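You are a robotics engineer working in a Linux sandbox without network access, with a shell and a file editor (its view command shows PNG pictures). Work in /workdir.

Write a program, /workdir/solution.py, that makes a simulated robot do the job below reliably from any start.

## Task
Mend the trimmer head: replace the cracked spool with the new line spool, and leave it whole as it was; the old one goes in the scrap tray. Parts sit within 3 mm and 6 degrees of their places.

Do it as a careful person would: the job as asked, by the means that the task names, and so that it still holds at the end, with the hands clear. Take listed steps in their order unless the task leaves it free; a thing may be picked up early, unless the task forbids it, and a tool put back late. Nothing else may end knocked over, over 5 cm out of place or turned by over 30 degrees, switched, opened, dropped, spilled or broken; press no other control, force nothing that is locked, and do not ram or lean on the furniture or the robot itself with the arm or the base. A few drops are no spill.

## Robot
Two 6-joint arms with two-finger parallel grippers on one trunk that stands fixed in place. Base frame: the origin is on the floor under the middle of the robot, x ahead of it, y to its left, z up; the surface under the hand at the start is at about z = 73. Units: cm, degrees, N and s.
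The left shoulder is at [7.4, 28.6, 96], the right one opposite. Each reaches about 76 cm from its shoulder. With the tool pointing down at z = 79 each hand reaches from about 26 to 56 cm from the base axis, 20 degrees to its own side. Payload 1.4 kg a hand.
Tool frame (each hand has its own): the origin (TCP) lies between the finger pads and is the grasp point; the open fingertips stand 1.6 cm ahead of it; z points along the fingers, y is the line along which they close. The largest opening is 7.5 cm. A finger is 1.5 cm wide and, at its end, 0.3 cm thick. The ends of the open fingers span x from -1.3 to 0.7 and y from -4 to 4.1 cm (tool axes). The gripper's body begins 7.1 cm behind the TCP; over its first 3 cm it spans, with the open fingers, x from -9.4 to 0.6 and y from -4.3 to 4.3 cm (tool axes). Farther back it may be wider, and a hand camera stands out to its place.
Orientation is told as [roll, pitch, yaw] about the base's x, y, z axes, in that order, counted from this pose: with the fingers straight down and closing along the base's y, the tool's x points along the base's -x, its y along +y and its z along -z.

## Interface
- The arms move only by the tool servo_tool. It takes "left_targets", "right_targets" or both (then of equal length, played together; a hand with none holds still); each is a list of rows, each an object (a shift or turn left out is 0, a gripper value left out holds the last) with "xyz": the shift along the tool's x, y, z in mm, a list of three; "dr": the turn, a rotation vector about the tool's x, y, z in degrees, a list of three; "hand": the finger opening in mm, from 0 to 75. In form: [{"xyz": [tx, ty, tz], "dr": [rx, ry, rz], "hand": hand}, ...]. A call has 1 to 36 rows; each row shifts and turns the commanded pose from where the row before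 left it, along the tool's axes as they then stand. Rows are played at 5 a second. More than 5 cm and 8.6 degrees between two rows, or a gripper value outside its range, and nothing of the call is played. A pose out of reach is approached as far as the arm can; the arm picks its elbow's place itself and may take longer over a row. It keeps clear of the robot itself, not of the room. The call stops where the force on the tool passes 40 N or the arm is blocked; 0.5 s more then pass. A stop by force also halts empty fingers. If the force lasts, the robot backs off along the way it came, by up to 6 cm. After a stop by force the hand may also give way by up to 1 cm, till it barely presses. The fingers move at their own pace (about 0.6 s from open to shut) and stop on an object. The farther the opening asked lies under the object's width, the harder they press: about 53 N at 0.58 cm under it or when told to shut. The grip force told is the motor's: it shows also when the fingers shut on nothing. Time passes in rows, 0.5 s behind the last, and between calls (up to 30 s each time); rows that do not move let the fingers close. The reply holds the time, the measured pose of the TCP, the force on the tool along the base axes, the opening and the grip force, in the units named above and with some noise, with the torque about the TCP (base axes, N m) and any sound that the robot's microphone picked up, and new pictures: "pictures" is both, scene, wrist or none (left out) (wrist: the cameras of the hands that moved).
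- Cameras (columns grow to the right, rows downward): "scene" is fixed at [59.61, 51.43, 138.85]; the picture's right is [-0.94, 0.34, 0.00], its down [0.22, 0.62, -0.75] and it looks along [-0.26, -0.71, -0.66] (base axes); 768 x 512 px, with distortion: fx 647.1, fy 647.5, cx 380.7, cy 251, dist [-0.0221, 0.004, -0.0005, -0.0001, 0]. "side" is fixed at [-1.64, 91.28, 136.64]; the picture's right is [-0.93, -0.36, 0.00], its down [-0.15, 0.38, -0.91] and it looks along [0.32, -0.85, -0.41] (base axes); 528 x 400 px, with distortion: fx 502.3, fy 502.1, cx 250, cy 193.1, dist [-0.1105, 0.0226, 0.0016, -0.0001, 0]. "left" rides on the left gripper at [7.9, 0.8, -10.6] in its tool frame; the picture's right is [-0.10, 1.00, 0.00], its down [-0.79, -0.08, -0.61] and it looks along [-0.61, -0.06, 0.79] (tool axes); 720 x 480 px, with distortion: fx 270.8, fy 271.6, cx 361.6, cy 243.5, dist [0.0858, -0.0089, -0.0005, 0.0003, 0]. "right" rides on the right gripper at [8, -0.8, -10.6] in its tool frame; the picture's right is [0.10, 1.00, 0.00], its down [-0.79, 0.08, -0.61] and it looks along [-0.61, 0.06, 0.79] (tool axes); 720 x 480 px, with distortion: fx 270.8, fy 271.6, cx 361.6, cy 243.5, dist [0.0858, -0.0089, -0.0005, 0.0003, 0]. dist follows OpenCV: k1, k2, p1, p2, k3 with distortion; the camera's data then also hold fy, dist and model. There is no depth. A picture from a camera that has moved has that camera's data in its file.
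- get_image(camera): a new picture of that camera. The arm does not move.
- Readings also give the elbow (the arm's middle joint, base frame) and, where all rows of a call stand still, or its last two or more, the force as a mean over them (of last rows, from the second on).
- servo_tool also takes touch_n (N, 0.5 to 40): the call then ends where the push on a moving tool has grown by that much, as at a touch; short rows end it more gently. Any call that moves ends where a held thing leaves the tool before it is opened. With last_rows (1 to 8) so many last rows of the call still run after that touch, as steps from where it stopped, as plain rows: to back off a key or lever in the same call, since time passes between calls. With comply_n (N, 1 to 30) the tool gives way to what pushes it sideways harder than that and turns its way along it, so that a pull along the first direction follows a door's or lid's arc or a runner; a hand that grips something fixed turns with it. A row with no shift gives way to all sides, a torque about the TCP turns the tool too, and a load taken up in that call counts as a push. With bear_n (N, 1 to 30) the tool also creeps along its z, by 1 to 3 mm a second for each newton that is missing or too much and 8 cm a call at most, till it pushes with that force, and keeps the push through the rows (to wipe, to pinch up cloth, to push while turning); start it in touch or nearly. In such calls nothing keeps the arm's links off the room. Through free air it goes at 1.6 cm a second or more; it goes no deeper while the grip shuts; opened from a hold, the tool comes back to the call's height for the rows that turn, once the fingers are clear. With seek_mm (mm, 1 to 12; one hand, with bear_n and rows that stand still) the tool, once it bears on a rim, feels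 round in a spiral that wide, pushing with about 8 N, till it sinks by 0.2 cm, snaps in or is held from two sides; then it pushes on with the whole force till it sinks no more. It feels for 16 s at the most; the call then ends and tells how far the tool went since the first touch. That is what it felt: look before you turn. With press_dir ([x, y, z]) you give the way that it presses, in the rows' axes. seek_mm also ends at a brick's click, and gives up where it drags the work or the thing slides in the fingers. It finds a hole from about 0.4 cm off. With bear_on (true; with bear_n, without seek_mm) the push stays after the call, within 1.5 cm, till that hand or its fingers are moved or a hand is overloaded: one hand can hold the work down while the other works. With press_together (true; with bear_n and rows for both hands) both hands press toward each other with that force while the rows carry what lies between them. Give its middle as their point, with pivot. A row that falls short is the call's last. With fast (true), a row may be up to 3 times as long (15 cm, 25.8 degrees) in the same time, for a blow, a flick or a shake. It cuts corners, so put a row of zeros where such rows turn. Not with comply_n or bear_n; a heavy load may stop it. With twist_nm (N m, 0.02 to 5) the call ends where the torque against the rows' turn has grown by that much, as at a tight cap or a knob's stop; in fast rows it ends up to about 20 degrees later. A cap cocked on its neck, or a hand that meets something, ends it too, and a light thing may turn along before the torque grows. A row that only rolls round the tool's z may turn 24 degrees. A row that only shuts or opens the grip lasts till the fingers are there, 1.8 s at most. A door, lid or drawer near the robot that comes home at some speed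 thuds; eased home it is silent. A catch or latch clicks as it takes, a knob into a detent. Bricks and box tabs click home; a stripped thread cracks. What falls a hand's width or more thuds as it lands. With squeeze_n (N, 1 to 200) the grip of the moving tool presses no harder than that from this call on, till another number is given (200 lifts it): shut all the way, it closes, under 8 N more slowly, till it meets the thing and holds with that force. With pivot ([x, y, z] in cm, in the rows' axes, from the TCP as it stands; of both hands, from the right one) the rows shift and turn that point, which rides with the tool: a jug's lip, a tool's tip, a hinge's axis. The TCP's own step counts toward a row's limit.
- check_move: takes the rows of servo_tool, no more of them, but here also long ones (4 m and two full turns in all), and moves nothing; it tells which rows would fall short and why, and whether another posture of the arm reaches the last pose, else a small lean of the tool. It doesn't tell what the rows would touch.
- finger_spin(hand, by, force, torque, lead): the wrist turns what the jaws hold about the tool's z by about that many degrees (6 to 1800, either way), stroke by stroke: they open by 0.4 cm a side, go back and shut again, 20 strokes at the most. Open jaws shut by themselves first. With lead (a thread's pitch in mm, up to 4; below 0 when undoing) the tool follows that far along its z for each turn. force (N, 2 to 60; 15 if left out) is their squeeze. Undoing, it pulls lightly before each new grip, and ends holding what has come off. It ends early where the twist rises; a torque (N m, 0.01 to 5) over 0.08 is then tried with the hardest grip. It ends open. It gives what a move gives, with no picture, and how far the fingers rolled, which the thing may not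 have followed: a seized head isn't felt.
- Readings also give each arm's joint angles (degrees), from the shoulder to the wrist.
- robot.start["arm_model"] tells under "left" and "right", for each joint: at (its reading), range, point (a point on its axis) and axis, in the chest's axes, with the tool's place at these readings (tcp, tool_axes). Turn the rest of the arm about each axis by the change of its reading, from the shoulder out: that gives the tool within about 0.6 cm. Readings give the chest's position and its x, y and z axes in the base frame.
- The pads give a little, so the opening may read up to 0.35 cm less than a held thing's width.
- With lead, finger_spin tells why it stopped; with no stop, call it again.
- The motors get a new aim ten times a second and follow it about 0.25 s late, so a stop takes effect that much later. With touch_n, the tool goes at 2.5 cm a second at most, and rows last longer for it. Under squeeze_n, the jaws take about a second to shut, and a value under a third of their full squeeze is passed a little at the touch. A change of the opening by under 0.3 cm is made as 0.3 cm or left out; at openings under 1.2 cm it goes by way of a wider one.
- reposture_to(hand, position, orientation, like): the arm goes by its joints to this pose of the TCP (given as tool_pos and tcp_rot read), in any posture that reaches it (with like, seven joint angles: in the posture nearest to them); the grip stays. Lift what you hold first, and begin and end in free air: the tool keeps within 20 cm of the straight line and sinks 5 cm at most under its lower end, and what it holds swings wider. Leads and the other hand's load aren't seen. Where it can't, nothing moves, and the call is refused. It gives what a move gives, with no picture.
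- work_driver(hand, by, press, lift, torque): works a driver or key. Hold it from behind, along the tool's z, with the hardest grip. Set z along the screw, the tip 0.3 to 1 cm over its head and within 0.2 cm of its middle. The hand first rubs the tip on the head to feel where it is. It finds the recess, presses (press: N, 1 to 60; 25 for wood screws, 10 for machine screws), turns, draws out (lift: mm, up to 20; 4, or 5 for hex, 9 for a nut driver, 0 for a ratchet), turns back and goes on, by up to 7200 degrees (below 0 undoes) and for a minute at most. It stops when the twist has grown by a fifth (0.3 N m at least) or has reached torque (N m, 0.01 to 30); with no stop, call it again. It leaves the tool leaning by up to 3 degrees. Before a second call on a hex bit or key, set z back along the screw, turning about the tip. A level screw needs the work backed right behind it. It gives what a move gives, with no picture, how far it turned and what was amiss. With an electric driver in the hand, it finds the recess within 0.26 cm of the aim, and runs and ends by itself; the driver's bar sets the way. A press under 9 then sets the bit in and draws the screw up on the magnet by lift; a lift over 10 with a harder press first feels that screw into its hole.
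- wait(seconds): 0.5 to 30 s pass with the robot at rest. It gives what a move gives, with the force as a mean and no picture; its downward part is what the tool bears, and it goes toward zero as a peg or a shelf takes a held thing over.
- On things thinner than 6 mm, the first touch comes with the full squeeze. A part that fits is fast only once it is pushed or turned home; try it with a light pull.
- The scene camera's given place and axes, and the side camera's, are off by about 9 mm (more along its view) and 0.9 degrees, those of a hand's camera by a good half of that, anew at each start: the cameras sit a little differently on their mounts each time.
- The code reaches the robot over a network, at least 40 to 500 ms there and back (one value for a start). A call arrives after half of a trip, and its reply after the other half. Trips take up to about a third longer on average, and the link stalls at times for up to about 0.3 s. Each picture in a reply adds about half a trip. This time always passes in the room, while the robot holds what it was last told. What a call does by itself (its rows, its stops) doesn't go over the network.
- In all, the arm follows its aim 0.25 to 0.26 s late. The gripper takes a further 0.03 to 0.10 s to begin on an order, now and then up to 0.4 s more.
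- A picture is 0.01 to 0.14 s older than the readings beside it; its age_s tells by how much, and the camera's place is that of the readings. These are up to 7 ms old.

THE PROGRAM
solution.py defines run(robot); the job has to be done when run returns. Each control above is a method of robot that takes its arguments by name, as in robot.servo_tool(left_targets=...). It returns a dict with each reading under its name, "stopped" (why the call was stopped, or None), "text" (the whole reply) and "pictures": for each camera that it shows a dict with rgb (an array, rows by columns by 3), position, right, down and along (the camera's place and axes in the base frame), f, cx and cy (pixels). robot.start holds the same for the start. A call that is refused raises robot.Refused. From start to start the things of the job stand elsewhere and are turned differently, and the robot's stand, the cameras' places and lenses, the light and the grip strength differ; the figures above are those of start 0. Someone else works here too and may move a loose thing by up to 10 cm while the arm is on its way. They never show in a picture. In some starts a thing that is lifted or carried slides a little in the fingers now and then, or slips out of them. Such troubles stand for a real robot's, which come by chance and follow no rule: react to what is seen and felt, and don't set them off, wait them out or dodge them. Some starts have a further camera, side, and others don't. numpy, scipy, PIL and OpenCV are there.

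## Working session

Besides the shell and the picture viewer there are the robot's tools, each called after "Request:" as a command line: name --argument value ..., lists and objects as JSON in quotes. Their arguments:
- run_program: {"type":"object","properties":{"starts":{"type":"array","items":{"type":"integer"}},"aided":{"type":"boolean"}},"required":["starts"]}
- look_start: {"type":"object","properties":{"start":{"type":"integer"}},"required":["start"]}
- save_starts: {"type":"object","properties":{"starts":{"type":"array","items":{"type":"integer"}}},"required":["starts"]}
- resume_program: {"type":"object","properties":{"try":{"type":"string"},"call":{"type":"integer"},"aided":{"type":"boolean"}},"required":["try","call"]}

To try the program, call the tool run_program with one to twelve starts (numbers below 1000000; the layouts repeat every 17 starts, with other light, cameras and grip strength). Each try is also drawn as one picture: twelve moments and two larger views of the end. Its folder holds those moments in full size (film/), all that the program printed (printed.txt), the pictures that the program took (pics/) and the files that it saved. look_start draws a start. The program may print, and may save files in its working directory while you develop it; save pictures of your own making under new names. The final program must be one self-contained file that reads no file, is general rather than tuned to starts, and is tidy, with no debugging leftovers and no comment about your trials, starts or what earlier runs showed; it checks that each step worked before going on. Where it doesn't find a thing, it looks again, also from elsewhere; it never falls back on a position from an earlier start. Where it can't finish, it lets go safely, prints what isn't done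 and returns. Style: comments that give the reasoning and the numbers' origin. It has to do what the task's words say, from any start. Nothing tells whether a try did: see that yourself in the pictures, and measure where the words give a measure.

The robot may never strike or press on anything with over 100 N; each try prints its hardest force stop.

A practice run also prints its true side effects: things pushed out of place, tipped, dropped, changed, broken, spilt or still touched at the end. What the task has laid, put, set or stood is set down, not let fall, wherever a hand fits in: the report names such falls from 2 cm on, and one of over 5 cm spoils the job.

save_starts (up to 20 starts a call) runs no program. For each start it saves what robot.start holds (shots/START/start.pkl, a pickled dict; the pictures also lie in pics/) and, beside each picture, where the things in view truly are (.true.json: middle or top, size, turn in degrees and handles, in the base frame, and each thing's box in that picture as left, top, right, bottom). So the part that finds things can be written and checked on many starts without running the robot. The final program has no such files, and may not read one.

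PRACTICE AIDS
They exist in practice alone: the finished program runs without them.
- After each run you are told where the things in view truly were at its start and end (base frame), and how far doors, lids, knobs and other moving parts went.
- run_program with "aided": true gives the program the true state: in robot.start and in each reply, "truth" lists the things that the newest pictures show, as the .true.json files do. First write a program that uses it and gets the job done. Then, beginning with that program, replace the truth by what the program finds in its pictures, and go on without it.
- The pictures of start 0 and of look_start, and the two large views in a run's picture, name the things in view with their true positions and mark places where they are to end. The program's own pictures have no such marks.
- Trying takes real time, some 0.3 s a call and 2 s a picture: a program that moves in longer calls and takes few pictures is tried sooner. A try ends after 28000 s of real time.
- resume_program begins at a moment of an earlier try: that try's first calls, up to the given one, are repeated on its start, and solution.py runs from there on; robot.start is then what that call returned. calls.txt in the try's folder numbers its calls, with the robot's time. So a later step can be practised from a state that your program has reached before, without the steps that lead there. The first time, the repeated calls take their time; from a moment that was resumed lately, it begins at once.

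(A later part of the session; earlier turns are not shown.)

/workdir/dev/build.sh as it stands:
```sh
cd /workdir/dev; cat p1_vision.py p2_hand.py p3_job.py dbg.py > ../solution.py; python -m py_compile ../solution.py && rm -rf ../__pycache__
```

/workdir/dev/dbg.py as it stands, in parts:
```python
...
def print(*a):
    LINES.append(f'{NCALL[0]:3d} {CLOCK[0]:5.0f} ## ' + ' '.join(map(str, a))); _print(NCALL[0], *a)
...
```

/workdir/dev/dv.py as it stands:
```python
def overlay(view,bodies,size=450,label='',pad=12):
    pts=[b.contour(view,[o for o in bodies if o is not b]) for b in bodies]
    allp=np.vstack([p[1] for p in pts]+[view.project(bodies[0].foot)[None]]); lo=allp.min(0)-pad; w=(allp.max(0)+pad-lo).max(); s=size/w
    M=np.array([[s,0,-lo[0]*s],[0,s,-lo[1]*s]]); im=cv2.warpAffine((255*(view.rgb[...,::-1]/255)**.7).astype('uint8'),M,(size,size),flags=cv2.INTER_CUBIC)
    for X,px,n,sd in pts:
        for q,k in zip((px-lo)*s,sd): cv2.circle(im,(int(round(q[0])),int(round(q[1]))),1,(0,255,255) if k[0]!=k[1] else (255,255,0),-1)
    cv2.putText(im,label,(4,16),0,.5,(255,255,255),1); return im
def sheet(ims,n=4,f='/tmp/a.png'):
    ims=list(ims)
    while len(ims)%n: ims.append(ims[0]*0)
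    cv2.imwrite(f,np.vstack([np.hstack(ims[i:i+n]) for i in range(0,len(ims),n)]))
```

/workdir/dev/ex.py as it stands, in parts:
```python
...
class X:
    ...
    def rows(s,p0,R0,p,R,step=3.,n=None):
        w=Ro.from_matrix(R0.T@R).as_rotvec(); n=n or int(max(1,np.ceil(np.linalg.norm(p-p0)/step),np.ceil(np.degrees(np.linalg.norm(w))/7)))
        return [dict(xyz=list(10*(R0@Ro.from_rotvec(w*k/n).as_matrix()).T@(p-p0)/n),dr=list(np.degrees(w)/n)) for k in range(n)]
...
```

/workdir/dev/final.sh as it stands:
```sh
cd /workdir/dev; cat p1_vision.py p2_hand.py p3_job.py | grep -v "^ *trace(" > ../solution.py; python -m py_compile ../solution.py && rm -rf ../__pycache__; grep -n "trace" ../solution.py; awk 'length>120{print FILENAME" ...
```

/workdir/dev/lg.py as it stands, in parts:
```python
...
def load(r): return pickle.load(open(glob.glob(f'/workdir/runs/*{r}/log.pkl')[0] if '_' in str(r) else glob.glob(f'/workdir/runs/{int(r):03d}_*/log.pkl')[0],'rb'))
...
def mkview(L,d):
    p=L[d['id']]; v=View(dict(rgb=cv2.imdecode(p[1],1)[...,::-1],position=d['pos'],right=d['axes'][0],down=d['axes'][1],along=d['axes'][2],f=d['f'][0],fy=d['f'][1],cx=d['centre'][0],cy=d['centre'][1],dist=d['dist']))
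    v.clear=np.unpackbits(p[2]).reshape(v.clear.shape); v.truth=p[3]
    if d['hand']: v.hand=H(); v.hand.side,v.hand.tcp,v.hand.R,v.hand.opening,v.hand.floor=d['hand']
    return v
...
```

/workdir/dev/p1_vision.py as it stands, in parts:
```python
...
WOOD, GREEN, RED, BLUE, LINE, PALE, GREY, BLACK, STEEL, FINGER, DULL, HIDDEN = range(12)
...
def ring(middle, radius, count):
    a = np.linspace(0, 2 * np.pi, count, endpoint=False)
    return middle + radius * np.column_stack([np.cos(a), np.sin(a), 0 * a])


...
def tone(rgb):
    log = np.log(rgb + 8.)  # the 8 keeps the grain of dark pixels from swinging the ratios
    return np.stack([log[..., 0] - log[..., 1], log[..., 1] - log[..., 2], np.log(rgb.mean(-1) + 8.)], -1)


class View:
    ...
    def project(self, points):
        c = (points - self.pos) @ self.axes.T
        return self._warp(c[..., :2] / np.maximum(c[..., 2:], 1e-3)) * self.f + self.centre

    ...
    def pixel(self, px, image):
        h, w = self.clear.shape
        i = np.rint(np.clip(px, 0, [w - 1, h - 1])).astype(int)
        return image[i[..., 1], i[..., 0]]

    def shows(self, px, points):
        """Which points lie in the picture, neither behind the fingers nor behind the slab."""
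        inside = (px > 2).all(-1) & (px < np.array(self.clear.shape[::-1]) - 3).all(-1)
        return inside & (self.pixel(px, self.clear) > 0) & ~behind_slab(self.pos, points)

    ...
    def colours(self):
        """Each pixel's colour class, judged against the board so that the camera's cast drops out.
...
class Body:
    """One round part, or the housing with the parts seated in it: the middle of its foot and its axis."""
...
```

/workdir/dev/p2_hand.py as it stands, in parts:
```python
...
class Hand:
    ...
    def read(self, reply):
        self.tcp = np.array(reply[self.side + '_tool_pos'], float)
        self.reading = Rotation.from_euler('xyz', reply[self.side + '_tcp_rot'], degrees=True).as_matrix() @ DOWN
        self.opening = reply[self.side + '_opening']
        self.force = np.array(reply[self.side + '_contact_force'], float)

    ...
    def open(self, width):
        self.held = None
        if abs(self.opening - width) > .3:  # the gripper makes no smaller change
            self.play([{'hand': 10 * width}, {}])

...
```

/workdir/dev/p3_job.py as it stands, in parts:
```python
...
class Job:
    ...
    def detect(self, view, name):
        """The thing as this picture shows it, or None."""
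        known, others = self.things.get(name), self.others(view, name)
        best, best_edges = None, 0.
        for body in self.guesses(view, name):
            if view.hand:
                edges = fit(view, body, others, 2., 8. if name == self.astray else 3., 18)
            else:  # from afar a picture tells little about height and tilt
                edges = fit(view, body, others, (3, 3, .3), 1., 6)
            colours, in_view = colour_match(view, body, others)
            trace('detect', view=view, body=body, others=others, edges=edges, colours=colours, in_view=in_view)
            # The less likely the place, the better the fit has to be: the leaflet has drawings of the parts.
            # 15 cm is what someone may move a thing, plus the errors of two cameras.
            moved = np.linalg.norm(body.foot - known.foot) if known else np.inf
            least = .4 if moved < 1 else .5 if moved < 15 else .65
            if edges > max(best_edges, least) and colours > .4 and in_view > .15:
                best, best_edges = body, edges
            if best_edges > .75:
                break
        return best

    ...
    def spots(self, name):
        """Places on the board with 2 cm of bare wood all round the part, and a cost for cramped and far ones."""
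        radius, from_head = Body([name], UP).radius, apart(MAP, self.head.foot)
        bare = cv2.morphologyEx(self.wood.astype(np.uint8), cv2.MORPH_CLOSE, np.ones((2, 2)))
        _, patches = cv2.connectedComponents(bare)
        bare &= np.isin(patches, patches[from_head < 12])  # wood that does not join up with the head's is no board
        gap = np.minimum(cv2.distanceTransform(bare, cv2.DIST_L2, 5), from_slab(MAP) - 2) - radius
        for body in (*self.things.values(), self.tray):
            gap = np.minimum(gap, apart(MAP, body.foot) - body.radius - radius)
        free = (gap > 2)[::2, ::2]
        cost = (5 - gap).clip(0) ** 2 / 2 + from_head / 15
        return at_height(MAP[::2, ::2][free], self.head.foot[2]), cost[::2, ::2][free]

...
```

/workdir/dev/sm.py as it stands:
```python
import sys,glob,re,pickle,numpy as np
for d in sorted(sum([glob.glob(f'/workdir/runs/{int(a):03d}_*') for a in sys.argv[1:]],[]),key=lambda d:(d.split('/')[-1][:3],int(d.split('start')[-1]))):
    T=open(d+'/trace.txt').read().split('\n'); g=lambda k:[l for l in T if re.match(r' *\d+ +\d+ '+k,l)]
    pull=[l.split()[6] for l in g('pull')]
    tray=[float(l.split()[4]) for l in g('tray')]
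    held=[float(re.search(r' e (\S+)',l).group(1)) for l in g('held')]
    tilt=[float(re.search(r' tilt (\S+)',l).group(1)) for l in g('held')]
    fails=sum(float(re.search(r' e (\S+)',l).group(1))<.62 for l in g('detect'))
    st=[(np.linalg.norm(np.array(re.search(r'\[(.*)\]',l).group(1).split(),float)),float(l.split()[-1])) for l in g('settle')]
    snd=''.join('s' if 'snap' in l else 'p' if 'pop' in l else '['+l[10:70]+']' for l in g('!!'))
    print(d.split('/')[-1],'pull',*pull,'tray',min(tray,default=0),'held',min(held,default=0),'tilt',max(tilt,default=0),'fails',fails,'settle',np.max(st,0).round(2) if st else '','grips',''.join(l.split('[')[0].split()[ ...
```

```bash
cd /workdir/dev; python - <<'EOF'
from lg import *
L=load('025_start235')
for e in L:
    if e[0]=='call' and 113<=e[1]<=118 or e[0]=='call' and 125<=e[1]<=130:
        k,o=e[2],e[3]; rows=k.get('right_targets') or k.get('left_targets')
        print(e[1],len(rows),rows[0] if len(str(rows[0]))<40 else np.round(rows[0]['xyz'],1),{a:b for a,b in k.items() if 'targets' not in a},o['right_tool_pos'],o['right_contact_force'],o['right_ft_torque'],o['right_opening'],o['right_finger_force'],o['clock'],o.get('heard'))
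EOF
grep -E "^ *(11[4-7]) " ../runs/025_start235/calls.txt | cut -c1-300;  grep -vE " held" ../runs/025_start235/trace.txt | cut -c1-150 | awk '$1>=5 && $1<=10'; grep -E "lookout|grip|place" ../runs/025_start235/trace.txt | head -14 | cut -c1-150
```

```text
113 3 [0.9 0.8 5.7] {} [35.14, -29.99, 80.14] [-0.1, 0.3, 1.6] [0.04, 0.0, 0.0] 5.71 0.0 200.7 None
114 3 [-0.4  0.7  4.5] {} [35.18, -29.82, 79.26] [-3.0, 0.0, 0.4] [0.04, 0.04, 0.02] 5.71 0.2 202.1 None
115 5 [-0.   0.1  2. ] {'touch_n': 8} [35.31, -29.82, 78.25] [0.3, -0.4, 0.8] [0.03, 0.0, 0.01] 5.71 0.1 204.0 None
116 4 {'hand': 0} {'squeeze_n': 30} [35.28, -29.97, 78.23] [0.0, 0.1, 1.2] [-0.01, 0.01, -0.02] 3.11 29.1 205.9 None
117 2 {'hand': 75.0} {} [35.28, -29.96, 78.22] [-0.6, -1.0, 0.9] [-0.01, -0.01, -0.02] 7.51 0.0 207.5 None
118 8 [ 0.1 -0.2 -3.7] {} [35.13, -29.96, 81.11] [0.3, 0.1, -1.7] [0.0, -0.04, -0.03] 7.51 0.1 209.9 None
126 3 [-1.1 -0.   5.2] {} [35.27, -29.86, 80.32] [-1.9, -0.5, 1.6] [-0.01, 0.02, -0.01] 5.6 0.0 220.5 None
127 4 [0.2 0.  3.6] {} [35.45, -29.86, 79.27] [0.0, 0.0, 1.2] [-0.05, 0.03, 0.03] 5.6 0.0 222.1 None
128 5 [-0.   0.1  2. ] {'touch_n': 8} [35.32, -29.89, 78.17] [0.2, -1.1, 1.4] [-0.01, 0.0, -0.03] 5.6 0.2 223.9 None
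129 4 {'hand': 0} {'squeeze_n': 30} [35.31, -29.86, 78.16] [0.0, -0.5, 2.6] [0.01, 0.04, -0.05] 3.11 26.7 226.5 None
130 8 [ 0.  -0.1 -3.7] {} [35.3, -29.88, 80.92] [0.5, -0.1, -1.7] [0.02, -0.01, -0.01] 3.11 27.1 228.9 None
114 202.1 s servo_tool
115 204.0 s servo_tool
116 205.9 s servo_tool
117 207.5 s servo_tool
  5     0 lookout tcp [ 35.   -14.78  97.2 ] rpy [ 0.  0. 30.] middle [33.54 -8.8  74.4 ] cost -9.33
  8    10 detect #6 right housing 4 [34.96 -7.77 73.96] tilt 1.68 e 0.98 c 0.97 v 1.0 
  8    10 tray #7 0.92 [38.55 15.95] 86 None
  8    10 grip cover right [ 0.  0. 40.] 1000.0
  9    10 lookout tcp [28.66 10.34 97.49] rpy [  0.   0. -50.] middle [30.43  0.89 74.49] cost -10.16
  5     0 lookout tcp [ 35.   -14.78  97.2 ] rpy [ 0.  0. 30.] middle [33.54 -8.8  74.4 ] cost -9.33
  8    10 grip cover right [ 0.  0. 40.] 1000.0
  9    10 lookout tcp [28.66 10.34 97.49] rpy [  0.   0. -50.] middle [30.43  0.89 74.49] cost -10.16
 13    20 lookout tcp [26.98 18.35 97.13] rpy [ -0.  -5. -40.] middle [41.71 17.   74.13] cost -11.19
 16    24 lookout tcp [35.54 35.21 96.7 ] rpy [ 0.  0. 30.] middle [43.42 36.6  73.7 ] cost -11.24
 19    30 lookout tcp [28.98 49.28 96.7 ] rpy [ 0.  0. 40.] middle [35.11 54.43 73.7 ] cost -11.43
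 22    34 lookout tcp [ 28.66 -10.34  97.12] rpy [ 0.  0. 50.] middle [30.43 -0.89 74.12] cost -9.66
 26    41 lookout tcp [ 26.98 -18.35  97.19] rpy [  0. -10.   0.] middle [ 41.71 -17.    74.19] cost -10.75
 29    45 lookout tcp [ 35.54 -35.21  97.06] rpy [  0.   0. -30.] middle [ 43.42 -36.6   74.06] cost -10.73
 32    49 lookout tcp [ 31.73 -45.43  96.94] rpy [  0.   0. -50.] middle [ 35.11 -54.43  73.94] cost -11.43
 34    53 ## Setback: no hand reaches the cover and a place for it.
 34    53 grip cover right [ 0.  0. 70.] 5.14
 46    76 place 10.81 board [ 27.  -20.   74.4] 0
 55    93 grip knob right [ 0.  0. 80.] 2.91
```

```bash
cd /workdir/dev; python lg.py 025_start235 c 2 6
```

```text
(no output)
```

View /tmp/a.png

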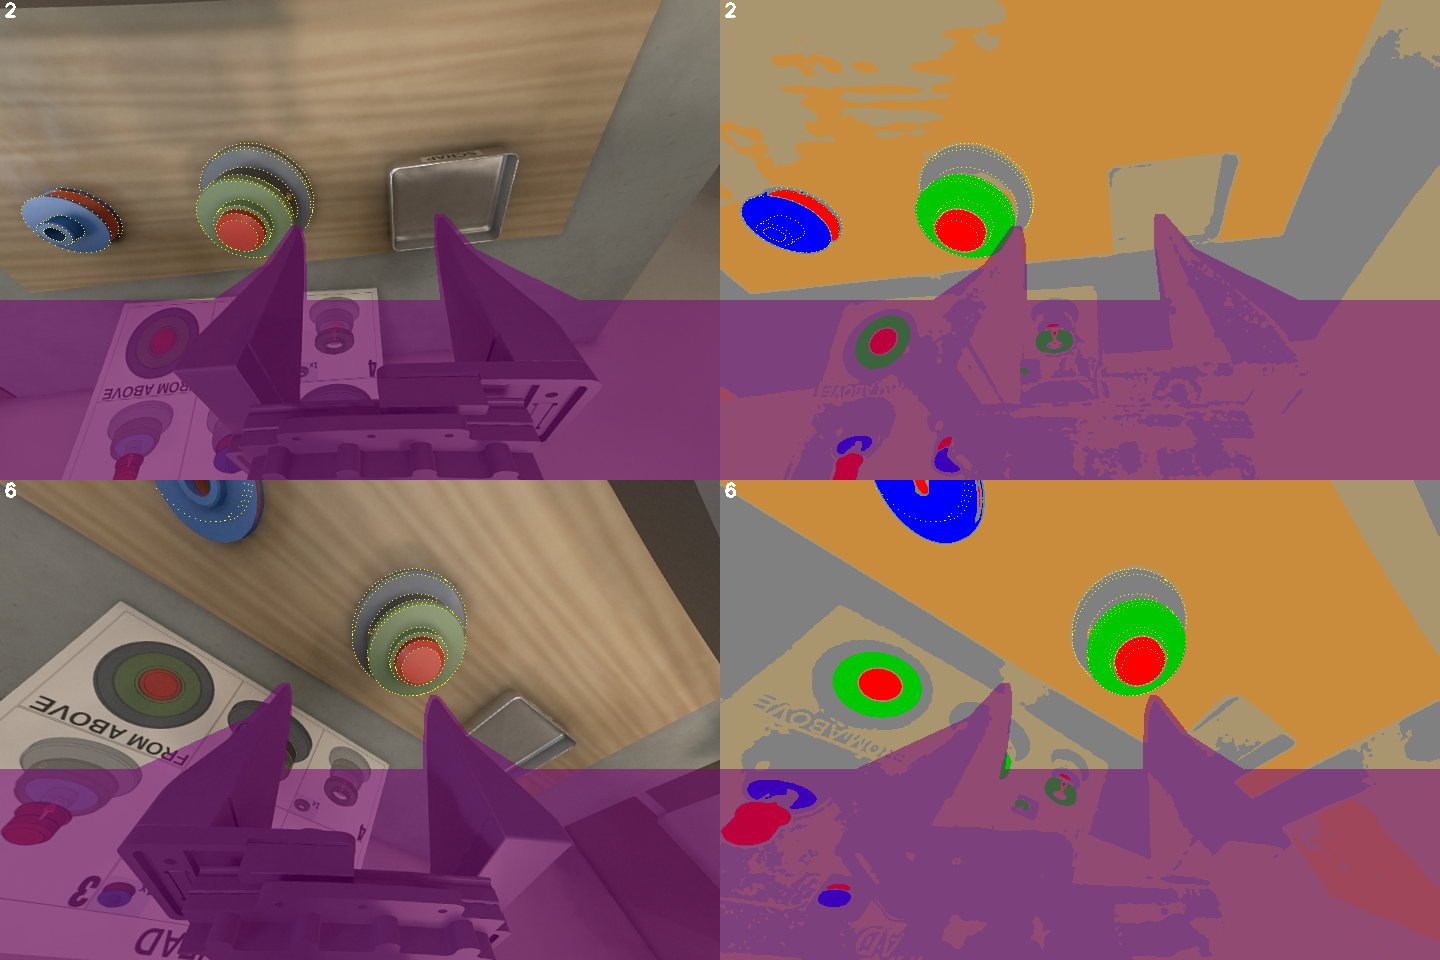

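```bash
cd /workdir/dev; python - <<'EOF'
def sub(f,a,b):
    s=open(f).read(); assert s.count(a)==1,(f,a,s.count(a)); open(f,'w').write(s.replace(a,b))
p3='p3_job.py'
sub(p3,"in_view > .15:","in_view > .1:")
sub(p3,"""        \"\"\"Places on the board with 2 cm of bare wood all round the part, and a cost for cramped and far ones.\"\"\"""",
"""        \"\"\"Places on the board with bare wood all round the part, and a cost for the cramped and the far ones.\"\"\"""")
sub(p3,"""        free = (gap > 2)[::2, ::2]
""","""        free = (gap > (1 if self.swept else 2))[::2, ::2]  # the map's error, which a look from all sides lessens
""")
EOF
sh final.sh; sh build.sh
```

```text
(no output)
```

Request:
run_program --starts '[124,125,126,127,128,129,130,131,132,133,134,135]'

```text
start 124: the program ran to its end; ended at 361 s after 189 calls; force stops 0; side effects: none; picture: runs/026_start124/film.png
truly, at the start (base frame, cm): trimmer head middle [44.9, 0.2, 77.4], turned -113.0 degrees; new line spool middle [42.9, -24.6, 76.2], turned -166.0 degrees; bump knob middle [44.9, 0.2, 81.8], turned -113.0 degrees; head cover middle [44.9, 0.2, 81.0], turned -113.0 degrees; scrap tray top [57.9, 21.6, 74.6], turned 89.0 degrees; trimmer head board middle [49.9, -0.2, 73.6], turned -91.0 degrees; scrap tray middle [57.9, 21.6, 75.6], turned -91.0 degrees
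truly, at the end (base frame, cm): trimmer head middle [44.9, 0.2, 77.4], turned -113.0 degrees; new line spool middle [44.9, 0.3, 79.6], turned -146.0 degrees; bump knob middle [44.9, 0.2, 81.8], turned -112.0 degrees; head cover middle [44.9, 0.2, 81.0], turned -115.0 degrees; cracked spool middle [57.1, 21.6, 76.6], turned -92.0 degrees; scrap tray top [57.9, 21.6, 74.6], turned 89.0 degrees
189 The head is mended and the old spool is in the tray.

start 125: the program ran to its end; ended at 311 s after 179 calls; force stops 0; side effects: none; picture: runs/026_start125/film.png
truly, at the start (base frame, cm): trimmer head middle [36.3, -6.5, 77.4], turned -91.0 degrees; new line spool middle [49.7, -23.8, 76.2], turned -162.0 degrees; bump knob middle [36.3, -6.5, 81.8], turned -91.0 degrees; head cover middle [36.3, -6.5, 81.0], turned -91.0 degrees; scrap tray top [46.2, 20.7, 74.6], turned 92.0 degrees; trimmer head board middle [39.5, -1.6, 73.6], turned -88.0 degrees; scrap tray middle [46.2, 20.7, 75.6], turned -88.0 degrees
truly, at the end (base frame, cm): trimmer head middle [36.3, -6.5, 77.4], turned -91.0 degrees; new line spool middle [36.3, -6.5, 79.6], turned -142.0 degrees; bump knob middle [36.3, -6.4, 81.8], turned -92.0 degrees; head cover middle [36.3, -6.5, 81.0], turned -91.0 degrees; cracked spool middle [46.3, 20.9, 76.6], turned -61.0 degrees; scrap tray top [46.2, 20.7, 74.6], turned 92.0 degrees; scrap tray middle [46.2, 20.7, 75.6], turned -88.0 degrees
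179 The head is mended and the old spool is in the tray.

start 126: the program ran to its end; ended at 351 s after 182 calls; force stops 0; side effects: none; picture: runs/026_start126/film.png
truly, at the start (base frame, cm): trimmer head middle [31.7, 6.4, 77.4], turned -102.0 degrees; new line spool middle [43.5, -19.6, 76.2], turned -106.0 degrees; bump knob middle [31.7, 6.4, 81.8], turned -102.0 degrees; head cover middle [31.7, 6.4, 81.0], turned -102.0 degrees; scrap tray top [44.1, 25.9, 74.6], turned 87.0 degrees; scrap tray middle [44.1, 25.9, 75.6], turned -93.0 degrees; trimmer head board middle [35.4, 4.3, 73.6], turned -93.0 degrees; trimmer head leaflet middle [66.3, -1.6, 86.3], turned -88.0 degrees
truly, at the end (base frame, cm): trimmer head middle [31.7, 6.4, 77.4], turned -102.0 degrees; new line spool middle [31.8, 6.3, 79.6], turned -76.0 degrees; bump knob middle [31.8, 6.4, 81.8], turned -105.0 degrees; head cover middle [31.7, 6.4, 81.0], turned -102.0 degrees; cracked spool middle [44.0, 25.8, 76.6], turned -72.0 degrees; scrap tray top [44.1, 25.8, 74.6], turned 87.0 degrees; scrap tray middle [44.1, 25.8, 75.6], turned -93.0 degrees
182 The head is mended and the old spool is in the tray.

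start 127: the program ran to its end; ended at 299 s after 183 calls; force stops 0; side effects: none; picture: runs/026_start127/film.png
truly, at the start (base frame, cm): trimmer head middle [39.2, 2.1, 77.4], turned -68.0 degrees; new line spool middle [34.2, -23.8, 76.2], turned 89.0 degrees; bump knob middle [39.2, 2.1, 81.8], turned -68.0 degrees; head cover middle [39.2, 2.1, 81.0], turned -68.0 degrees; scrap tray top [40.3, 24.4, 74.6], turned 89.0 degrees; scrap tray middle [40.3, 24.4, 75.6], turned -91.0 degrees; trimmer head board middle [32.5, 2.5, 73.6], turned -91.0 degrees; trimmer head leaflet middle [62.6, -1.3, 86.3], turned -88.0 degrees
truly, at the end (base frame, cm): trimmer head middle [39.2, 2.1, 77.4], turned -68.0 degrees; new line spool middle [39.2, 2.0, 79.6], turned 109.0 degrees; bump knob middle [39.1, 2.0, 81.8], turned -68.0 degrees; head cover middle [39.2, 2.1, 81.0], turned -67.0 degrees; cracked spool middle [39.8, 25.5, 76.6], turned -37.0 degrees; scrap tray middle [40.3, 24.4, 75.6], turned -91.0 degrees
183 The head is mended and the old spool is in the tray.

start 128: the program ran to its end; ended at 313 s after 176 calls; force stops 0; side effects: none; picture: runs/026_start128/film.png
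truly, at the start (base frame, cm): trimmer head middle [31.1, -6.8, 77.4], turned -102.0 degrees; new line spool middle [44.6, -25.4, 76.2], turned 129.0 degrees; bump knob middle [31.1, -6.8, 81.8], turned -102.0 degrees; head cover middle [31.1, -6.8, 81.0], turned -102.0 degrees; scrap tray top [44.6, 15.6, 74.6], turned 89.0 degrees; trimmer head board middle [36.8, -6.3, 73.6], turned -91.0 degrees; scrap tray middle [44.6, 15.6, 75.6], turned -91.0 degrees; trimmer head leaflet middle [67.3, -0.5, 86.3], turned -89.0 degrees
truly, at the end (base frame, cm): trimmer head middle [31.1, -6.8, 77.4], turned -102.0 degrees; new line spool middle [31.1, -6.8, 79.6], turned 159.0 degrees; bump knob middle [31.1, -6.8, 81.8], turned -100.0 degrees; head cover middle [31.1, -6.8, 81.0], turned -99.0 degrees; cracked spool middle [43.9, 15.8, 76.6], turned -82.0 degrees; scrap tray top [44.6, 15.6, 74.6], turned 89.0 degrees; scrap tray middle [44.6, 15.6, 75.6], turned -91.0 degrees
176 The head is mended and the old spool is in the tray.

start 129: the program ran to its end; ended at 311 s after 193 calls; force stops 0; side effects: none; picture: runs/026_start129/film.png
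truly, at the start (base frame, cm): trimmer head middle [36.1, 2.9, 77.4], turned -115.0 degrees; new line spool middle [38.5, -23.6, 76.2], turned -153.0 degrees; bump knob middle [36.1, 2.9, 81.8], turned -115.0 degrees; head cover middle [36.1, 2.9, 81.0], turned -115.0 degrees; scrap tray top [47.8, 23.6, 74.6], turned 90.0 degrees; scrap tray middle [47.8, 23.6, 75.6], turned -90.0 degrees; trimmer head board middle [40.3, 1.6, 73.6], turned -90.0 degrees
truly, at the end (base frame, cm): trimmer head middle [36.1, 2.9, 77.4], turned -115.0 degrees; new line spool middle [36.0, 2.9, 79.6], turned -149.0 degrees; bump knob middle [36.1, 2.9, 81.8], turned -115.0 degrees; head cover middle [36.1, 2.9, 81.0], turned -115.0 degrees; cracked spool middle [47.8, 23.5, 76.6], turned -115.0 degrees; scrap tray top [47.8, 23.6, 74.6], turned 90.0 degrees; scrap tray middle [47.8, 23.6, 75.6], turned -90.0 degrees
92 Setback: the new spool slipped from the fingers.
193 The head is mended and the old spool is in the tray.

start 130: the program ran to its end; ended at 255 s after 175 calls; force stops 0; side effects: none; picture: runs/026_start130/film.png
truly, at the start (base frame, cm): trimmer head middle [23.7, 21.3, 77.4], turned -34.0 degrees; new line spool middle [38.0, 15.3, 76.2], turned -60.0 degrees; bump knob middle [23.8, 21.3, 81.8], turned -35.0 degrees; head cover middle [23.7, 21.3, 81.0], turned -34.0 degrees; scrap tray top [12.5, 49.0, 74.6], turned 134.0 degrees; trimmer head leaflet middle [39.0, 54.0, 86.3], turned -48.0 degrees; trimmer head board middle [22.2, 28.1, 73.6], turned -46.0 degrees; scrap tray middle [12.5, 49.0, 75.6], turned -46.0 degrees
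truly, at the end (base frame, cm): trimmer head middle [23.7, 21.3, 77.4], turned -34.0 degrees; new line spool middle [23.7, 21.3, 79.6], turned -60.0 degrees; bump knob middle [23.8, 21.2, 81.8], turned -35.0 degrees; head cover middle [23.7, 21.3, 81.0], turned -34.0 degrees; cracked spool middle [10.8, 50.8, 76.6], turned 55.0 degrees; scrap tray top [12.5, 49.0, 74.6], turned 134.0 degrees; trimmer head leaflet middle [39.0, 54.0, 86.3], turned -48.0 degrees; scrap tray middle [12.5, 49.0, 75.6], turned -46.0 degrees; trimmer head board middle [22.2, 28.1, 73.6], turned -46.0 degrees
175 The head is mended and the old spool is in the tray.

start 131: the program ran to its end; ended at 300 s after 205 calls; force stops 0; side effects: none; picture: runs/026_start131/film.png
truly, at the start (base frame, cm): trimmer head middle [29.5, -6.5, 77.4], turned -117.0 degrees; new line spool middle [26.3, -31.5, 76.2], turned -179.0 degrees; bump knob middle [29.5, -6.5, 81.8], turned -117.0 degrees; head cover middle [29.5, -6.5, 81.0], turned -117.0 degrees; scrap tray top [43.2, 15.9, 74.6], turned 88.0 degrees; trimmer head board middle [34.9, -5.7, 73.6], turned -92.0 degrees; scrap tray middle [43.2, 15.9, 75.6], turned -92.0 degrees; trimmer head leaflet middle [64.1, 0.3, 86.3], turned -91.0 degrees
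truly, at the end (base frame, cm): trimmer head middle [29.5, -6.5, 77.4], turned -117.0 degrees; new line spool middle [29.5, -6.5, 79.6], turned -129.0 degrees; bump knob middle [29.5, -6.6, 81.8], turned -116.0 degrees; head cover middle [29.5, -6.5, 81.0], turned -116.0 degrees; cracked spool middle [43.3, 15.7, 76.6], turned -67.0 degrees; scrap tray top [43.2, 15.9, 74.6], turned 88.0 degrees; scrap tray middle [43.2, 15.9, 75.6], turned -92.0 degrees
71 Setback: the cracked spool slipped from the fingers.
105 Setback: the new spool was not where it had been.
205 The head is mended and the old spool is in the tray.

start 132: the program ran to its end; ended at 307 s after 184 calls; force stops 0; side effects: none; picture: runs/026_start132/film.png
truly, at the start (base frame, cm): trimmer head middle [41.2, -4.7, 77.4], turned -111.0 degrees; new line spool middle [47.2, -25.5, 76.2], turned 30.0 degrees; bump knob middle [41.2, -4.7, 81.8], turned -111.0 degrees; head cover middle [41.2, -4.7, 81.0], turned -111.0 degrees; scrap tray top [53.8, 21.4, 74.6], turned 91.0 degrees; trimmer head board middle [46.5, -0.6, 73.6], turned -89.0 degrees; scrap tray middle [53.8, 21.4, 75.6], turned -89.0 degrees
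truly, at the end (base frame, cm): trimmer head middle [41.2, -4.7, 77.4], turned -111.0 degrees; new line spool middle [41.3, -4.7, 79.6], turned 49.0 degrees; bump knob middle [41.3, -4.7, 81.8], turned -112.0 degrees; head cover middle [41.2, -4.7, 81.0], turned -112.0 degrees; cracked spool middle [53.0, 23.0, 76.6], turned -81.0 degrees; scrap tray top [53.8, 21.4, 74.6], turned 91.0 degrees
184 The head is mended and the old spool is in the tray.

start 133: the program ran to its end; ended at 292 s after 195 calls; force stops 0; side effects: none; picture: runs/026_start133/film.png
truly, at the start (base frame, cm): trimmer head middle [34.3, -7.3, 77.4], turned -71.0 degrees; new line spool middle [35.2, -29.9, 76.2], turned 24.0 degrees; bump knob middle [34.3, -7.3, 81.8], turned -71.0 degrees; head cover middle [34.3, -7.3, 81.0], turned -71.0 degrees; scrap tray top [37.1, 17.1, 74.6], turned 91.0 degrees; scrap tray middle [37.1, 17.1, 75.6], turned -89.0 degrees; trimmer head board middle [30.1, -5.1, 73.6], turned -89.0 degrees; trimmer head leaflet middle [62.3, -14.4, 86.3], turned -93.0 degrees
truly, at the end (base frame, cm): trimmer head middle [34.3, -7.3, 77.4], turned -71.0 degrees; new line spool middle [34.3, -7.3, 79.6], turned 55.0 degrees; bump knob middle [34.3, -7.4, 81.8], turned -71.0 degrees; head cover middle [34.3, -7.3, 81.0], turned -72.0 degrees; cracked spool middle [37.0, 17.2, 76.6], turned -2.0 degrees; scrap tray top [37.1, 17.1, 74.6], turned 91.0 degrees; scrap tray middle [37.1, 17.1, 75.6], turned -89.0 degrees
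69 Setback: the cracked spool slipped from the fingers.
195 The head is mended and the old spool is in the tray.

start 134: the program ran to its end; ended at 343 s after 217 calls; force stops 0; side effects: none; picture: runs/026_start134/film.png
truly, at the start (base frame, cm): trimmer head middle [45.8, 0.3, 77.4], turned -107.0 degrees; new line spool middle [57.9, -24.2, 76.2], turned -37.0 degrees; bump knob middle [45.8, 0.3, 81.8], turned -107.0 degrees; head cover middle [45.8, 0.3, 81.0], turned -107.0 degrees; scrap tray top [57.5, 25.4, 74.6], turned 92.0 degrees; trimmer head board middle [50.7, 3.2, 73.6], turned -88.0 degrees; scrap tray middle [57.5, 25.4, 75.6], turned -88.0 degrees
truly, at the end (base frame, cm): trimmer head middle [45.8, 0.3, 77.4], turned -107.0 degrees; new line spool middle [45.7, 0.3, 79.6], turned -16.0 degrees; bump knob middle [45.8, 0.3, 81.8], turned -108.0 degrees; head cover middle [45.8, 0.3, 81.0], turned -107.0 degrees; cracked spool middle [57.3, 26.5, 76.6], turned -87.0 degrees; scrap tray top [57.5, 25.4, 74.6], turned 92.0 degrees
106 Setback: the new spool stopped short of its seat.
217 The head is mended and the old spool is in the tray.

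start 135: the program ran to its end; ended at 291 s after 178 calls; force stops 0; side effects: none; picture: runs/026_start135/film.png
truly, at the start (base frame, cm): trimmer head middle [30.8, -6.0, 77.4], turned -83.0 degrees; new line spool middle [30.3, -22.3, 76.2], turned -163.0 degrees; bump knob middle [30.8, -6.0, 81.8], turned -83.0 degrees; head cover middle [30.8, -6.0, 81.0], turned -83.0 degrees; scrap tray top [45.7, 15.9, 74.6], turned 90.0 degrees; trimmer head board middle [38.1, -6.1, 73.6], turned -90.0 degrees; scrap tray middle [45.7, 15.9, 75.6], turned -90.0 degrees; trimmer head leaflet middle [68.3, 0.3, 86.3], turned -90.0 degrees
truly, at the end (base frame, cm): trimmer head middle [30.8, -6.0, 77.4], turned -83.0 degrees; new line spool middle [30.8, -6.0, 79.6], turned -163.0 degrees; bump knob middle [30.8, -6.0, 81.8], turned -83.0 degrees; head cover middle [30.8, -6.0, 81.0], turned -82.0 degrees; cracked spool middle [45.1, 15.6, 76.6], turned -63.0 degrees; scrap tray top [45.7, 15.9, 74.6], turned 90.0 degrees; scrap tray middle [45.7, 15.9, 75.6], turned -90.0 degrees
178 The head is mended and the old spool is in the tray.
```

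```bash
cd /workdir/dev; python sm.py 26 | cut -c1-112; awk '$1>=97 && $1<=110' ../runs/026_start134/trace.txt | cut -c1-140; for s in 129 131 133; do echo == $s; grep -B2 -A9 "slipped" ../runs/026_start$s/trace.txt | grep -v "e 0\.[0-3]" | cut -c1-170; done
```

```text
026_start124 pull 9.6 tray 0.34 held 0.07 tilt 5.13 fails 66 settle [0.21 0.38] grips rllrlrr aligns 7 ps The he
026_start125 pull 13.2 tray 0.44 held 0.65 tilt 1.55 fails 32 settle [0.14 0.83] grips rrlrrrr aligns 6 ps The h
026_start126 pull 7.6 tray 0.76 held 0.68 tilt 1.34 fails 61 settle [0.1  0.82] grips lllrlll aligns 7 ps The he
026_start127 pull 12.5 tray 0.74 held 0.66 tilt 1.5 fails 54 settle [0.18 1.05] grips lllrlll aligns 6 ps The he
026_start128 pull 10.8 tray 0.34 held 0.67 tilt 1.49 fails 42 settle [0.17 1.28] grips rrlrrrr aligns 6 ps The h
026_start129 pull 14.4 tray 0.84 held 0.67 tilt 0.91 fails 17 settle [0.19 1.19] grips rrlrrrrr aligns 7 p[!! No
026_start130 pull 10.0 tray 0.26 held 0.68 tilt 1.94 fails 20 settle [0.2  1.29] grips lllllll aligns 7 ps The h
026_start131 pull 16.4 tray 0.67 held 0.63 tilt 1.22 fails 33 settle [0.15 0.78] grips rrllrrrrr aligns 6 p[!! t
026_start132 pull 12.9 tray 0.46 held 0.62 tilt 0.87 fails 21 settle [0.12 0.84] grips lllrllr aligns 6 ps The h
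026_start133 pull 13.2 tray 0.75 held 0.42 tilt 9.94 fails 106 settle [ 1.34 12.43] grips rrllrrrr aligns 6 p[!!
026_start134 pull 10.7 tray 0.34 held 0.63 tilt 1.48 fails 37 settle [0.14 1.01] grips rllrrlrr aligns 8 ps Setb
026_start135 pull 11.5 tray 0.73 held 0.6 tilt 1.7 fails 47 settle [0.17 1.97] grips rrlrrrr aligns 6 ps The hea
 97   158 held #165 right new spool 1 [ 40.81 -19.28  84.59] tilt 0.74 e 0.93 c  v  
 97   158 detect #166 right housing 1 [45.76  0.46 73.78] tilt 0.42 e 0.7 c 0.97 v 1.0 
 97   158 detect #167 right housing 1 [52.18  9.01 72.54] tilt 2.88 e 0.32 c 0.78 v 1.0 
 97   158 detect #168 right housing 1 [45.75  0.45 73.78] tilt 0.43 e 0.7 c 0.97 v 1.0 
 97   158 detect #169 right housing 1 [55.64 40.7  77.12] tilt 0.0 e 0.0 c 1.0 v 0.12 
 97   158 detect #170 right housing 1 [45.76  0.47 73.78] tilt 0.42 e 0.7 c 0.97 v 1.0 
 97   158 detect #171 right housing 1 [45.76  0.48 73.77] tilt 0.43 e 0.71 c 0.97 v 1.0 
 97   158 detect #172 right housing 1 [45.76  0.47 73.78] tilt 0.43 e 0.71 c 0.97 v 1.0 
 97   158 detect #173 right housing 1 [45.75  0.45 73.79] tilt 0.43 e 0.7 c 0.97 v 1.0 
 97   158 detect #174 right housing 1 [45.75  0.45 73.79] tilt 0.43 e 0.7 c 0.97 v 1.0 
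 97   158 detect #175 right housing 1 [45.76  0.47 73.78] tilt 0.43 e 0.7 c 0.97 v 1.0 
 99   162 held #178 right new spool 1 [46.18  0.31 81.79] tilt 0.98 e 0.82 c  v  
 99   162 detect #179 right housing 1 [46.09  0.07 74.04] tilt 0.36 e 0.8 c 0.99 v 0.59 
 99   162 align [0.05 0.23 4.33] 1.33
101   164 held #182 right new spool 1 [46.17  0.13 81.71] tilt 0.49 e 0.85 c  v  
101   164 detect #183 right housing 1 [46.2   0.05 74.05] tilt 0.11 e 0.8 c 0.98 v 0.58 
101   164 align [-0.02  0.1   4.24] 0.57
103   167 entry [ 0.01 -0.02  3.5 ] 0.1 F [ 0.9  0.2 -0.5]
106   170 held #189 right new spool 1 [46.21  0.22 79.58] tilt 0.34 e 0.81 c  v  
106   170 seat [0.02 0.19 2.11] 0.34 F [-2.6 -1.5 -0.5]
106   170 ## Setback: the new spool stopped short of its seat.
107   172 place 7.28 board [ 55.   -28.    74.05] 0
110   177 held #195 right new spool 1 [ 55.01 -28.07  82.12] tilt 0.46 e 0.93 c  v  
== 129
 90   154 closed new spool [ 38.37 -23.29  78.25] 3.11 F [-0.2  0.8  2.2]
 92   158 !! None stopped in row 4 (right hand): the held thing left the tool; the commanded pose is now the [] [38.4, -23.36, 85.97]
 92   158 ## Setback: the new spool slipped from the fingers.
 94   160 detect #120 right new spool 1 [ 38.46 -23.25  74.13] tilt 0.16 e 1.0 c 0.92 v 1.0 
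 94   160 grip new spool right [ 0. -5. 20.] 0.76
 97   163 detect #124 right new spool 1 [ 38.56 -23.34  74.12] tilt 0.21 e 1.0 c 0.9 v 1.0 
100   167 detect #128 right new spool 1 [ 38.49 -23.35  74.05] tilt 0.31 e 0.99 c 0.92 v 1.0 
102   170 near [-0.03 -0.07  0.87] F [0.7 1.  1.1]
104   174 closed new spool [ 38.37 -23.34  78.32] 3.08 F [-0.4 -0.3  1.6]
107   178 held #136 right new spool 1 [ 38.45 -23.29  81.79] tilt 0.2 e 1.0 c  v  
107   178 place 0.55 housing [35.75  2.77 77.57] 0
108   178 lookout tcp [ 33.55 -17.47  89.05] rpy [-0.13 -4.94 10.12] middle [35.75  2.77 77.15] cost -11.66
== 131
 71   106 !! thud stopped in row 5 (left hand): the held thing left the tool; the commanded pose is now the  [] [31.08, 11.58, 93.76]
 71   106 ## Setback: the cracked spool slipped from the fingers.
 73   107 detect #93 left cracked spool 1 [28.98 -5.41 78.21] tilt 5.58 e 0.45 c 0.99 v 0.84 
 73   107 detect #94 left cracked spool 1 [26.88 10.99 73.96] tilt 0.62 e 0.89 c 0.98 v 1.0 
 73   107 tray #95 0.87 [43.5  16.85] 84 None
 73   107 grip cracked spool left [  0.   0. -60.] 0.36
 76   112 detect #99 left cracked spool 1 [26.96 11.23 74.08] tilt 0.56 e 0.85 c 0.96 v 1.0 
 79   116 detect #103 left cracked spool 1 [26.95 11.09 74.1 ] tilt 0.17 e 0.8 c 0.94 v 0.99 
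 81   118 near [-0.05 -0.01  1.08] F [ 0.1 -0.1  0.8]
 83   122 closed cracked spool [26.97 11.07 78.31] 3.12 F [-0.6 -0.3  2.4]
== 133
 68   104 lookout tcp [26.12  4.24 89.86] rpy [  1.15 -10.14 -20.14] middle [38.1  16.85 76.8 ] cost -9.66
 69   105 !! None stopped in row 1 (left hand): the held thing left the tool; the commanded pose is now the  [] [33.45, -9.16, 87.21]
 69   105 ## Setback: the cracked spool slipped from the fingers.
 71   106 detect #106 left cracked spool 1 [33.33 -8.56 80.38] tilt 5.52 e 0.53 c 0.96 v 0.95 
 71   106 detect #112 left cracked spool 1 [33.26 -8.51 80.45] tilt 2.88 e 0.44 c 0.95 v 0.95 
 71   106 detect #113 left cracked spool 1 [33.31 -8.53 80.42] tilt 4.46 e 0.48 c 0.95 v 0.95 
```

```bash
cd /workdir/dev; awk '$1>=69 && $1<=90' ../runs/026_start133/trace.txt | grep -v "e 0\.[0-3]" | cut -c1-130 | awk '{k=$1" "$6; c[k]++; if(c[k]<=4) print}'; python - <<'EOF'
from lg import *
L=load('026_start134')
for e in L:
    if e[0]=='call' and 103<=e[1]<=107:
        k,o=e[2],e[3]; rows=k.get('right_targets') or k.get('left_targets')
        print(e[1],len(rows),np.round(rows[0]['xyz'],1),{a:b for a,b in k.items() if 'targets' not in a},o['right_tool_pos'],o['right_contact_force'],(o['stopped'] or '')[:110])
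EOF
python lg.py 026_start133 z 106 $(awk '$1>=72 && $1<=82 && $3=="detect"{print substr($4,2), $1, $(NF-4)}' ../runs/026_start133/trace.txt | sort -k2,2n -k3,3nr | awk '!s[$2]++{print $1}' | head -3)
```

```text
 69   105 !! None stopped in row 1 (left hand): the held thing left the tool; the commanded pose is now the  [] [33.45, -9.16, 87.
 69   105 ## Setback: the cracked spool slipped from the fingers.
 71   106 detect #106 left cracked spool 1 [33.33 -8.56 80.38] tilt 5.52 e 0.53 c 0.96 v 0.95 
 71   106 detect #112 left cracked spool 1 [33.26 -8.51 80.45] tilt 2.88 e 0.44 c 0.95 v 0.95 
 71   106 detect #113 left cracked spool 1 [33.31 -8.53 80.42] tilt 4.46 e 0.48 c 0.95 v 0.95 
 71   106 detect #114 left cracked spool 1 [33.4  -8.65 80.33] tilt 4.55 e 0.41 c 0.94 v 0.95 
 71   106 detect #130 left housing 1 [33.53 -9.17 74.94] tilt 0.47 e 0.72 c 0.98 v 0.45 
 71   106 detect #131 left housing 1 [33.53 -9.17 74.94] tilt 0.48 e 0.72 c 0.98 v 0.45 
 71   106 detect #134 left housing 1 [33.53 -9.17 74.94] tilt 0.49 e 0.72 c 0.98 v 0.45 
 71   106 detect #135 left housing 1 [33.54 -9.17 74.94] tilt 0.3 e 0.73 c 0.99 v 0.45 
 71   106 settle off [ 0.13 -0.07  1.33] tilt 12.43
 71   106 grip cracked spool left [   0.   -5. -100.] 3.91
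 74   115 detect #167 left cracked spool 1 [33.37 -9.28 79.81] tilt 11.76 e 0.79 c 0.95 v 1.0 
 77   117 detect #171 left cracked spool 1 [33.5  -9.21 79.8 ] tilt 11.67 e 0.72 c 0.95 v 0.99 
 77   117 detect #172 left cracked spool 1 [ 10.51 -11.8   76.39] tilt 0.64 e 0.44 c 1.0 v 0.28 
 77   117 detect #176 left cracked spool 1 [33.5  -9.2  79.78] tilt 11.73 e 0.71 c 0.95 v 0.99 
 77   117 detect #177 left cracked spool 1 [33.59 -8.84 80.23] tilt 12.97 e 0.52 c 0.96 v 0.98 
 79   121 near [ 0.04 -0.02  0.79] F [ 1.3 -2.2 -0.2]
 81   124 closed cracked spool [32.76 -9.6  84.2 ] 3.12 F [-2.   2.1 -0.5]
 84   128 held #188 left cracked spool 1 [33.42 -9.19 82.27] tilt 9.94 e 0.69 c  v  
 84   128 place 0.64 tray [38.1  16.85 74.4 ] 70
 85   128 lookout tcp [22.43  8.97 89.94] rpy [  2.51  -5.53 -40.42] middle [38.1  16.85 76.8 ] cost -10.39
 88   133 held #193 left cracked spool 1 [22.58  9.03 85.46] tilt 0.59 e 0.69 c  v  
 88   133 tray #194 0.75 [36.3 15.5] -90 None
 88   133 place 0.59 tray [36.3  15.5  75.34] 70
 90   137 held #198 left cracked spool 1 [35.39 15.44 83.42] tilt 0.43 e 0.71 c  v  
 90   137 tray #199 0.92 [36.75 16.4 ] -90 None
 90   137 place 0.64 tray [36.75 16.4  75.34] 70
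103 3 [-0.6  0.3  1.6] {} [46.06, -0.06, 85.3] [0.9, 0.2, -0.5] 
104 19 [ 1.  -0.   2.3] {'touch_n': 6} [46.11, -0.01, 83.98] [2.3, 1.4, 0.1] stopped in row 8 (right hand): the force on the tool changed by as much as was asked; the commanded pose now l
105 14 [ 1.  -0.   2.2] {'touch_n': 10} [46.05, 0.04, 83.93] [-2.6, -1.5, -0.5] stopped in row 4 (right hand): the force on the tool changed by as much as was asked; the commanded pose now l
107 7 [-1.5  0.  -3.2] {} [46.17, 0.1, 85.97] [0.7, -0.1, -2.3] 
```

View /tmp/a.png

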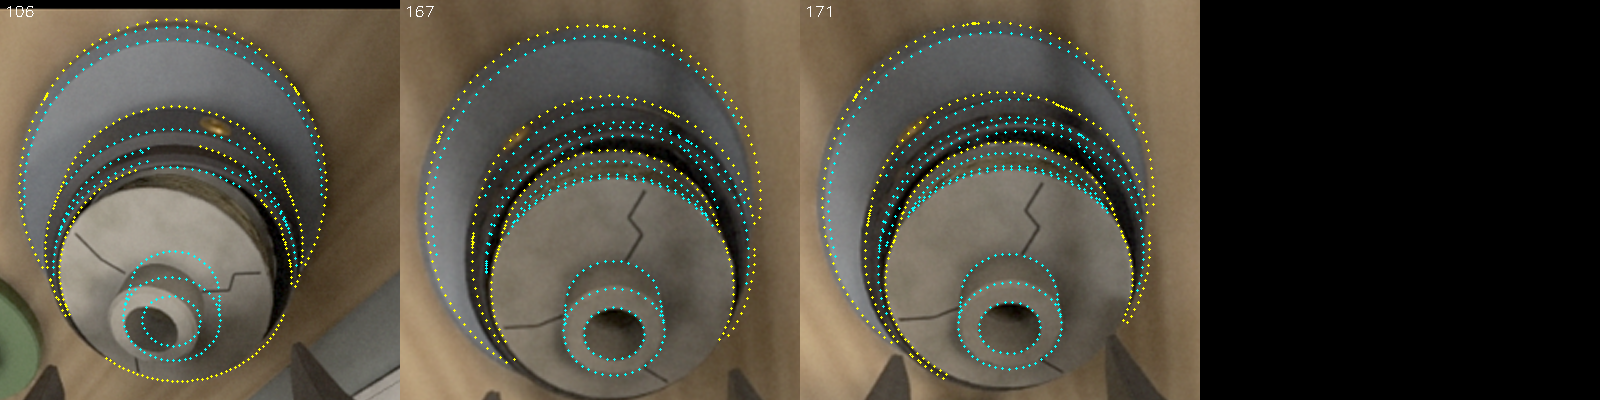

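```bash
cd /workdir/dev; cat > t14.py <<'EOF'
from lg import *
import sys
T=[];F=[]
for f in sorted(sum([glob.glob(f'/workdir/runs/{a:03d}_*/log.pkl') for a in (20,21,25,26)],[])):
    L=pickle.load(open(f,'rb')); groups={}
    for i,e in enumerate(L):
        if e[0]=='detect' and e[2][0]==['cracked spool'] and e[4]>.4 and e[1]['hand']: groups.setdefault(e[1]['id'],[]).append((e[4],i))
    for vid,g in groups.items():
        best=L[max(g)[1]]; v=mkview(L,best[1]); tn=tone(cv2.GaussianBlur(v.rgb,(0,0),1.2)); wood=np.median(tn[...,2][(v.colours()==WOOD)&(v.clear>0)])
        false=[x for x in g if np.linalg.norm(L[x[1]][2][1]-best[2][1])>4]
        for lst,k in ((T,max(g)),(F,max(false) if false else None)):
            if not k: continue
            e=L[k[1]]; b=Body(*e[2]); pts=np.vstack([ring(b.foot+2.37*b.axis,r,24) for r in (2.2,2.8,3.4)]); px=v.project(pts); ok=v.shows(px,pts)
            if ok.sum()<5: continue
            d=v.pixel(px[ok],tn)[:,2]-wood; lst.append((k[0],np.percentile(d,50),np.percentile(d,60),b.foot[2],int(f.split('start')[1].split('/')[0]),k[1]))
for n,a in (('true',T),('false',F)):
    a=np.array(a); print(n,len(a)); print(np.percentile(a[:,:3],[0,5,50,95,100],axis=0).T)
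F=np.array(F); print(F[np.argsort(-F[:,0])][:12])
EOF
python t14.py
```

```text
true 61
[[ 0.53  0.65  0.72  0.88  0.89]
 [-0.45 -0.36  0.08  0.34  0.56]
 [-0.31 -0.29  0.12  0.37  0.58]]
false 9
[[ 0.42  0.43  0.5   0.56  0.56]
 [-1.74 -1.72 -1.3  -0.17  0.44]
 [-1.7  -1.68 -1.1  -0.06  0.44]]
[[  0.56  -1.58  -1.56  80.44 235.   216.  ]
 [  0.56  -1.08  -1.03  80.03 119.   153.  ]
 [  0.55  -1.29  -0.95  80.54 121.   109.  ]
 [  0.51  -1.41  -1.41  80.14 127.   126.  ]
 [  0.5   -1.74  -1.7   78.92 102.   108.  ]
 [  0.48  -1.13  -1.1   80.23 110.   107.  ]
 [  0.45  -1.3   -0.81  78.21 131.    93.  ]
 [  0.44  -1.68  -1.64  79.14 119.   106.  ]
 [  0.42   0.44   0.44  74.93 132.   108.  ]]
```

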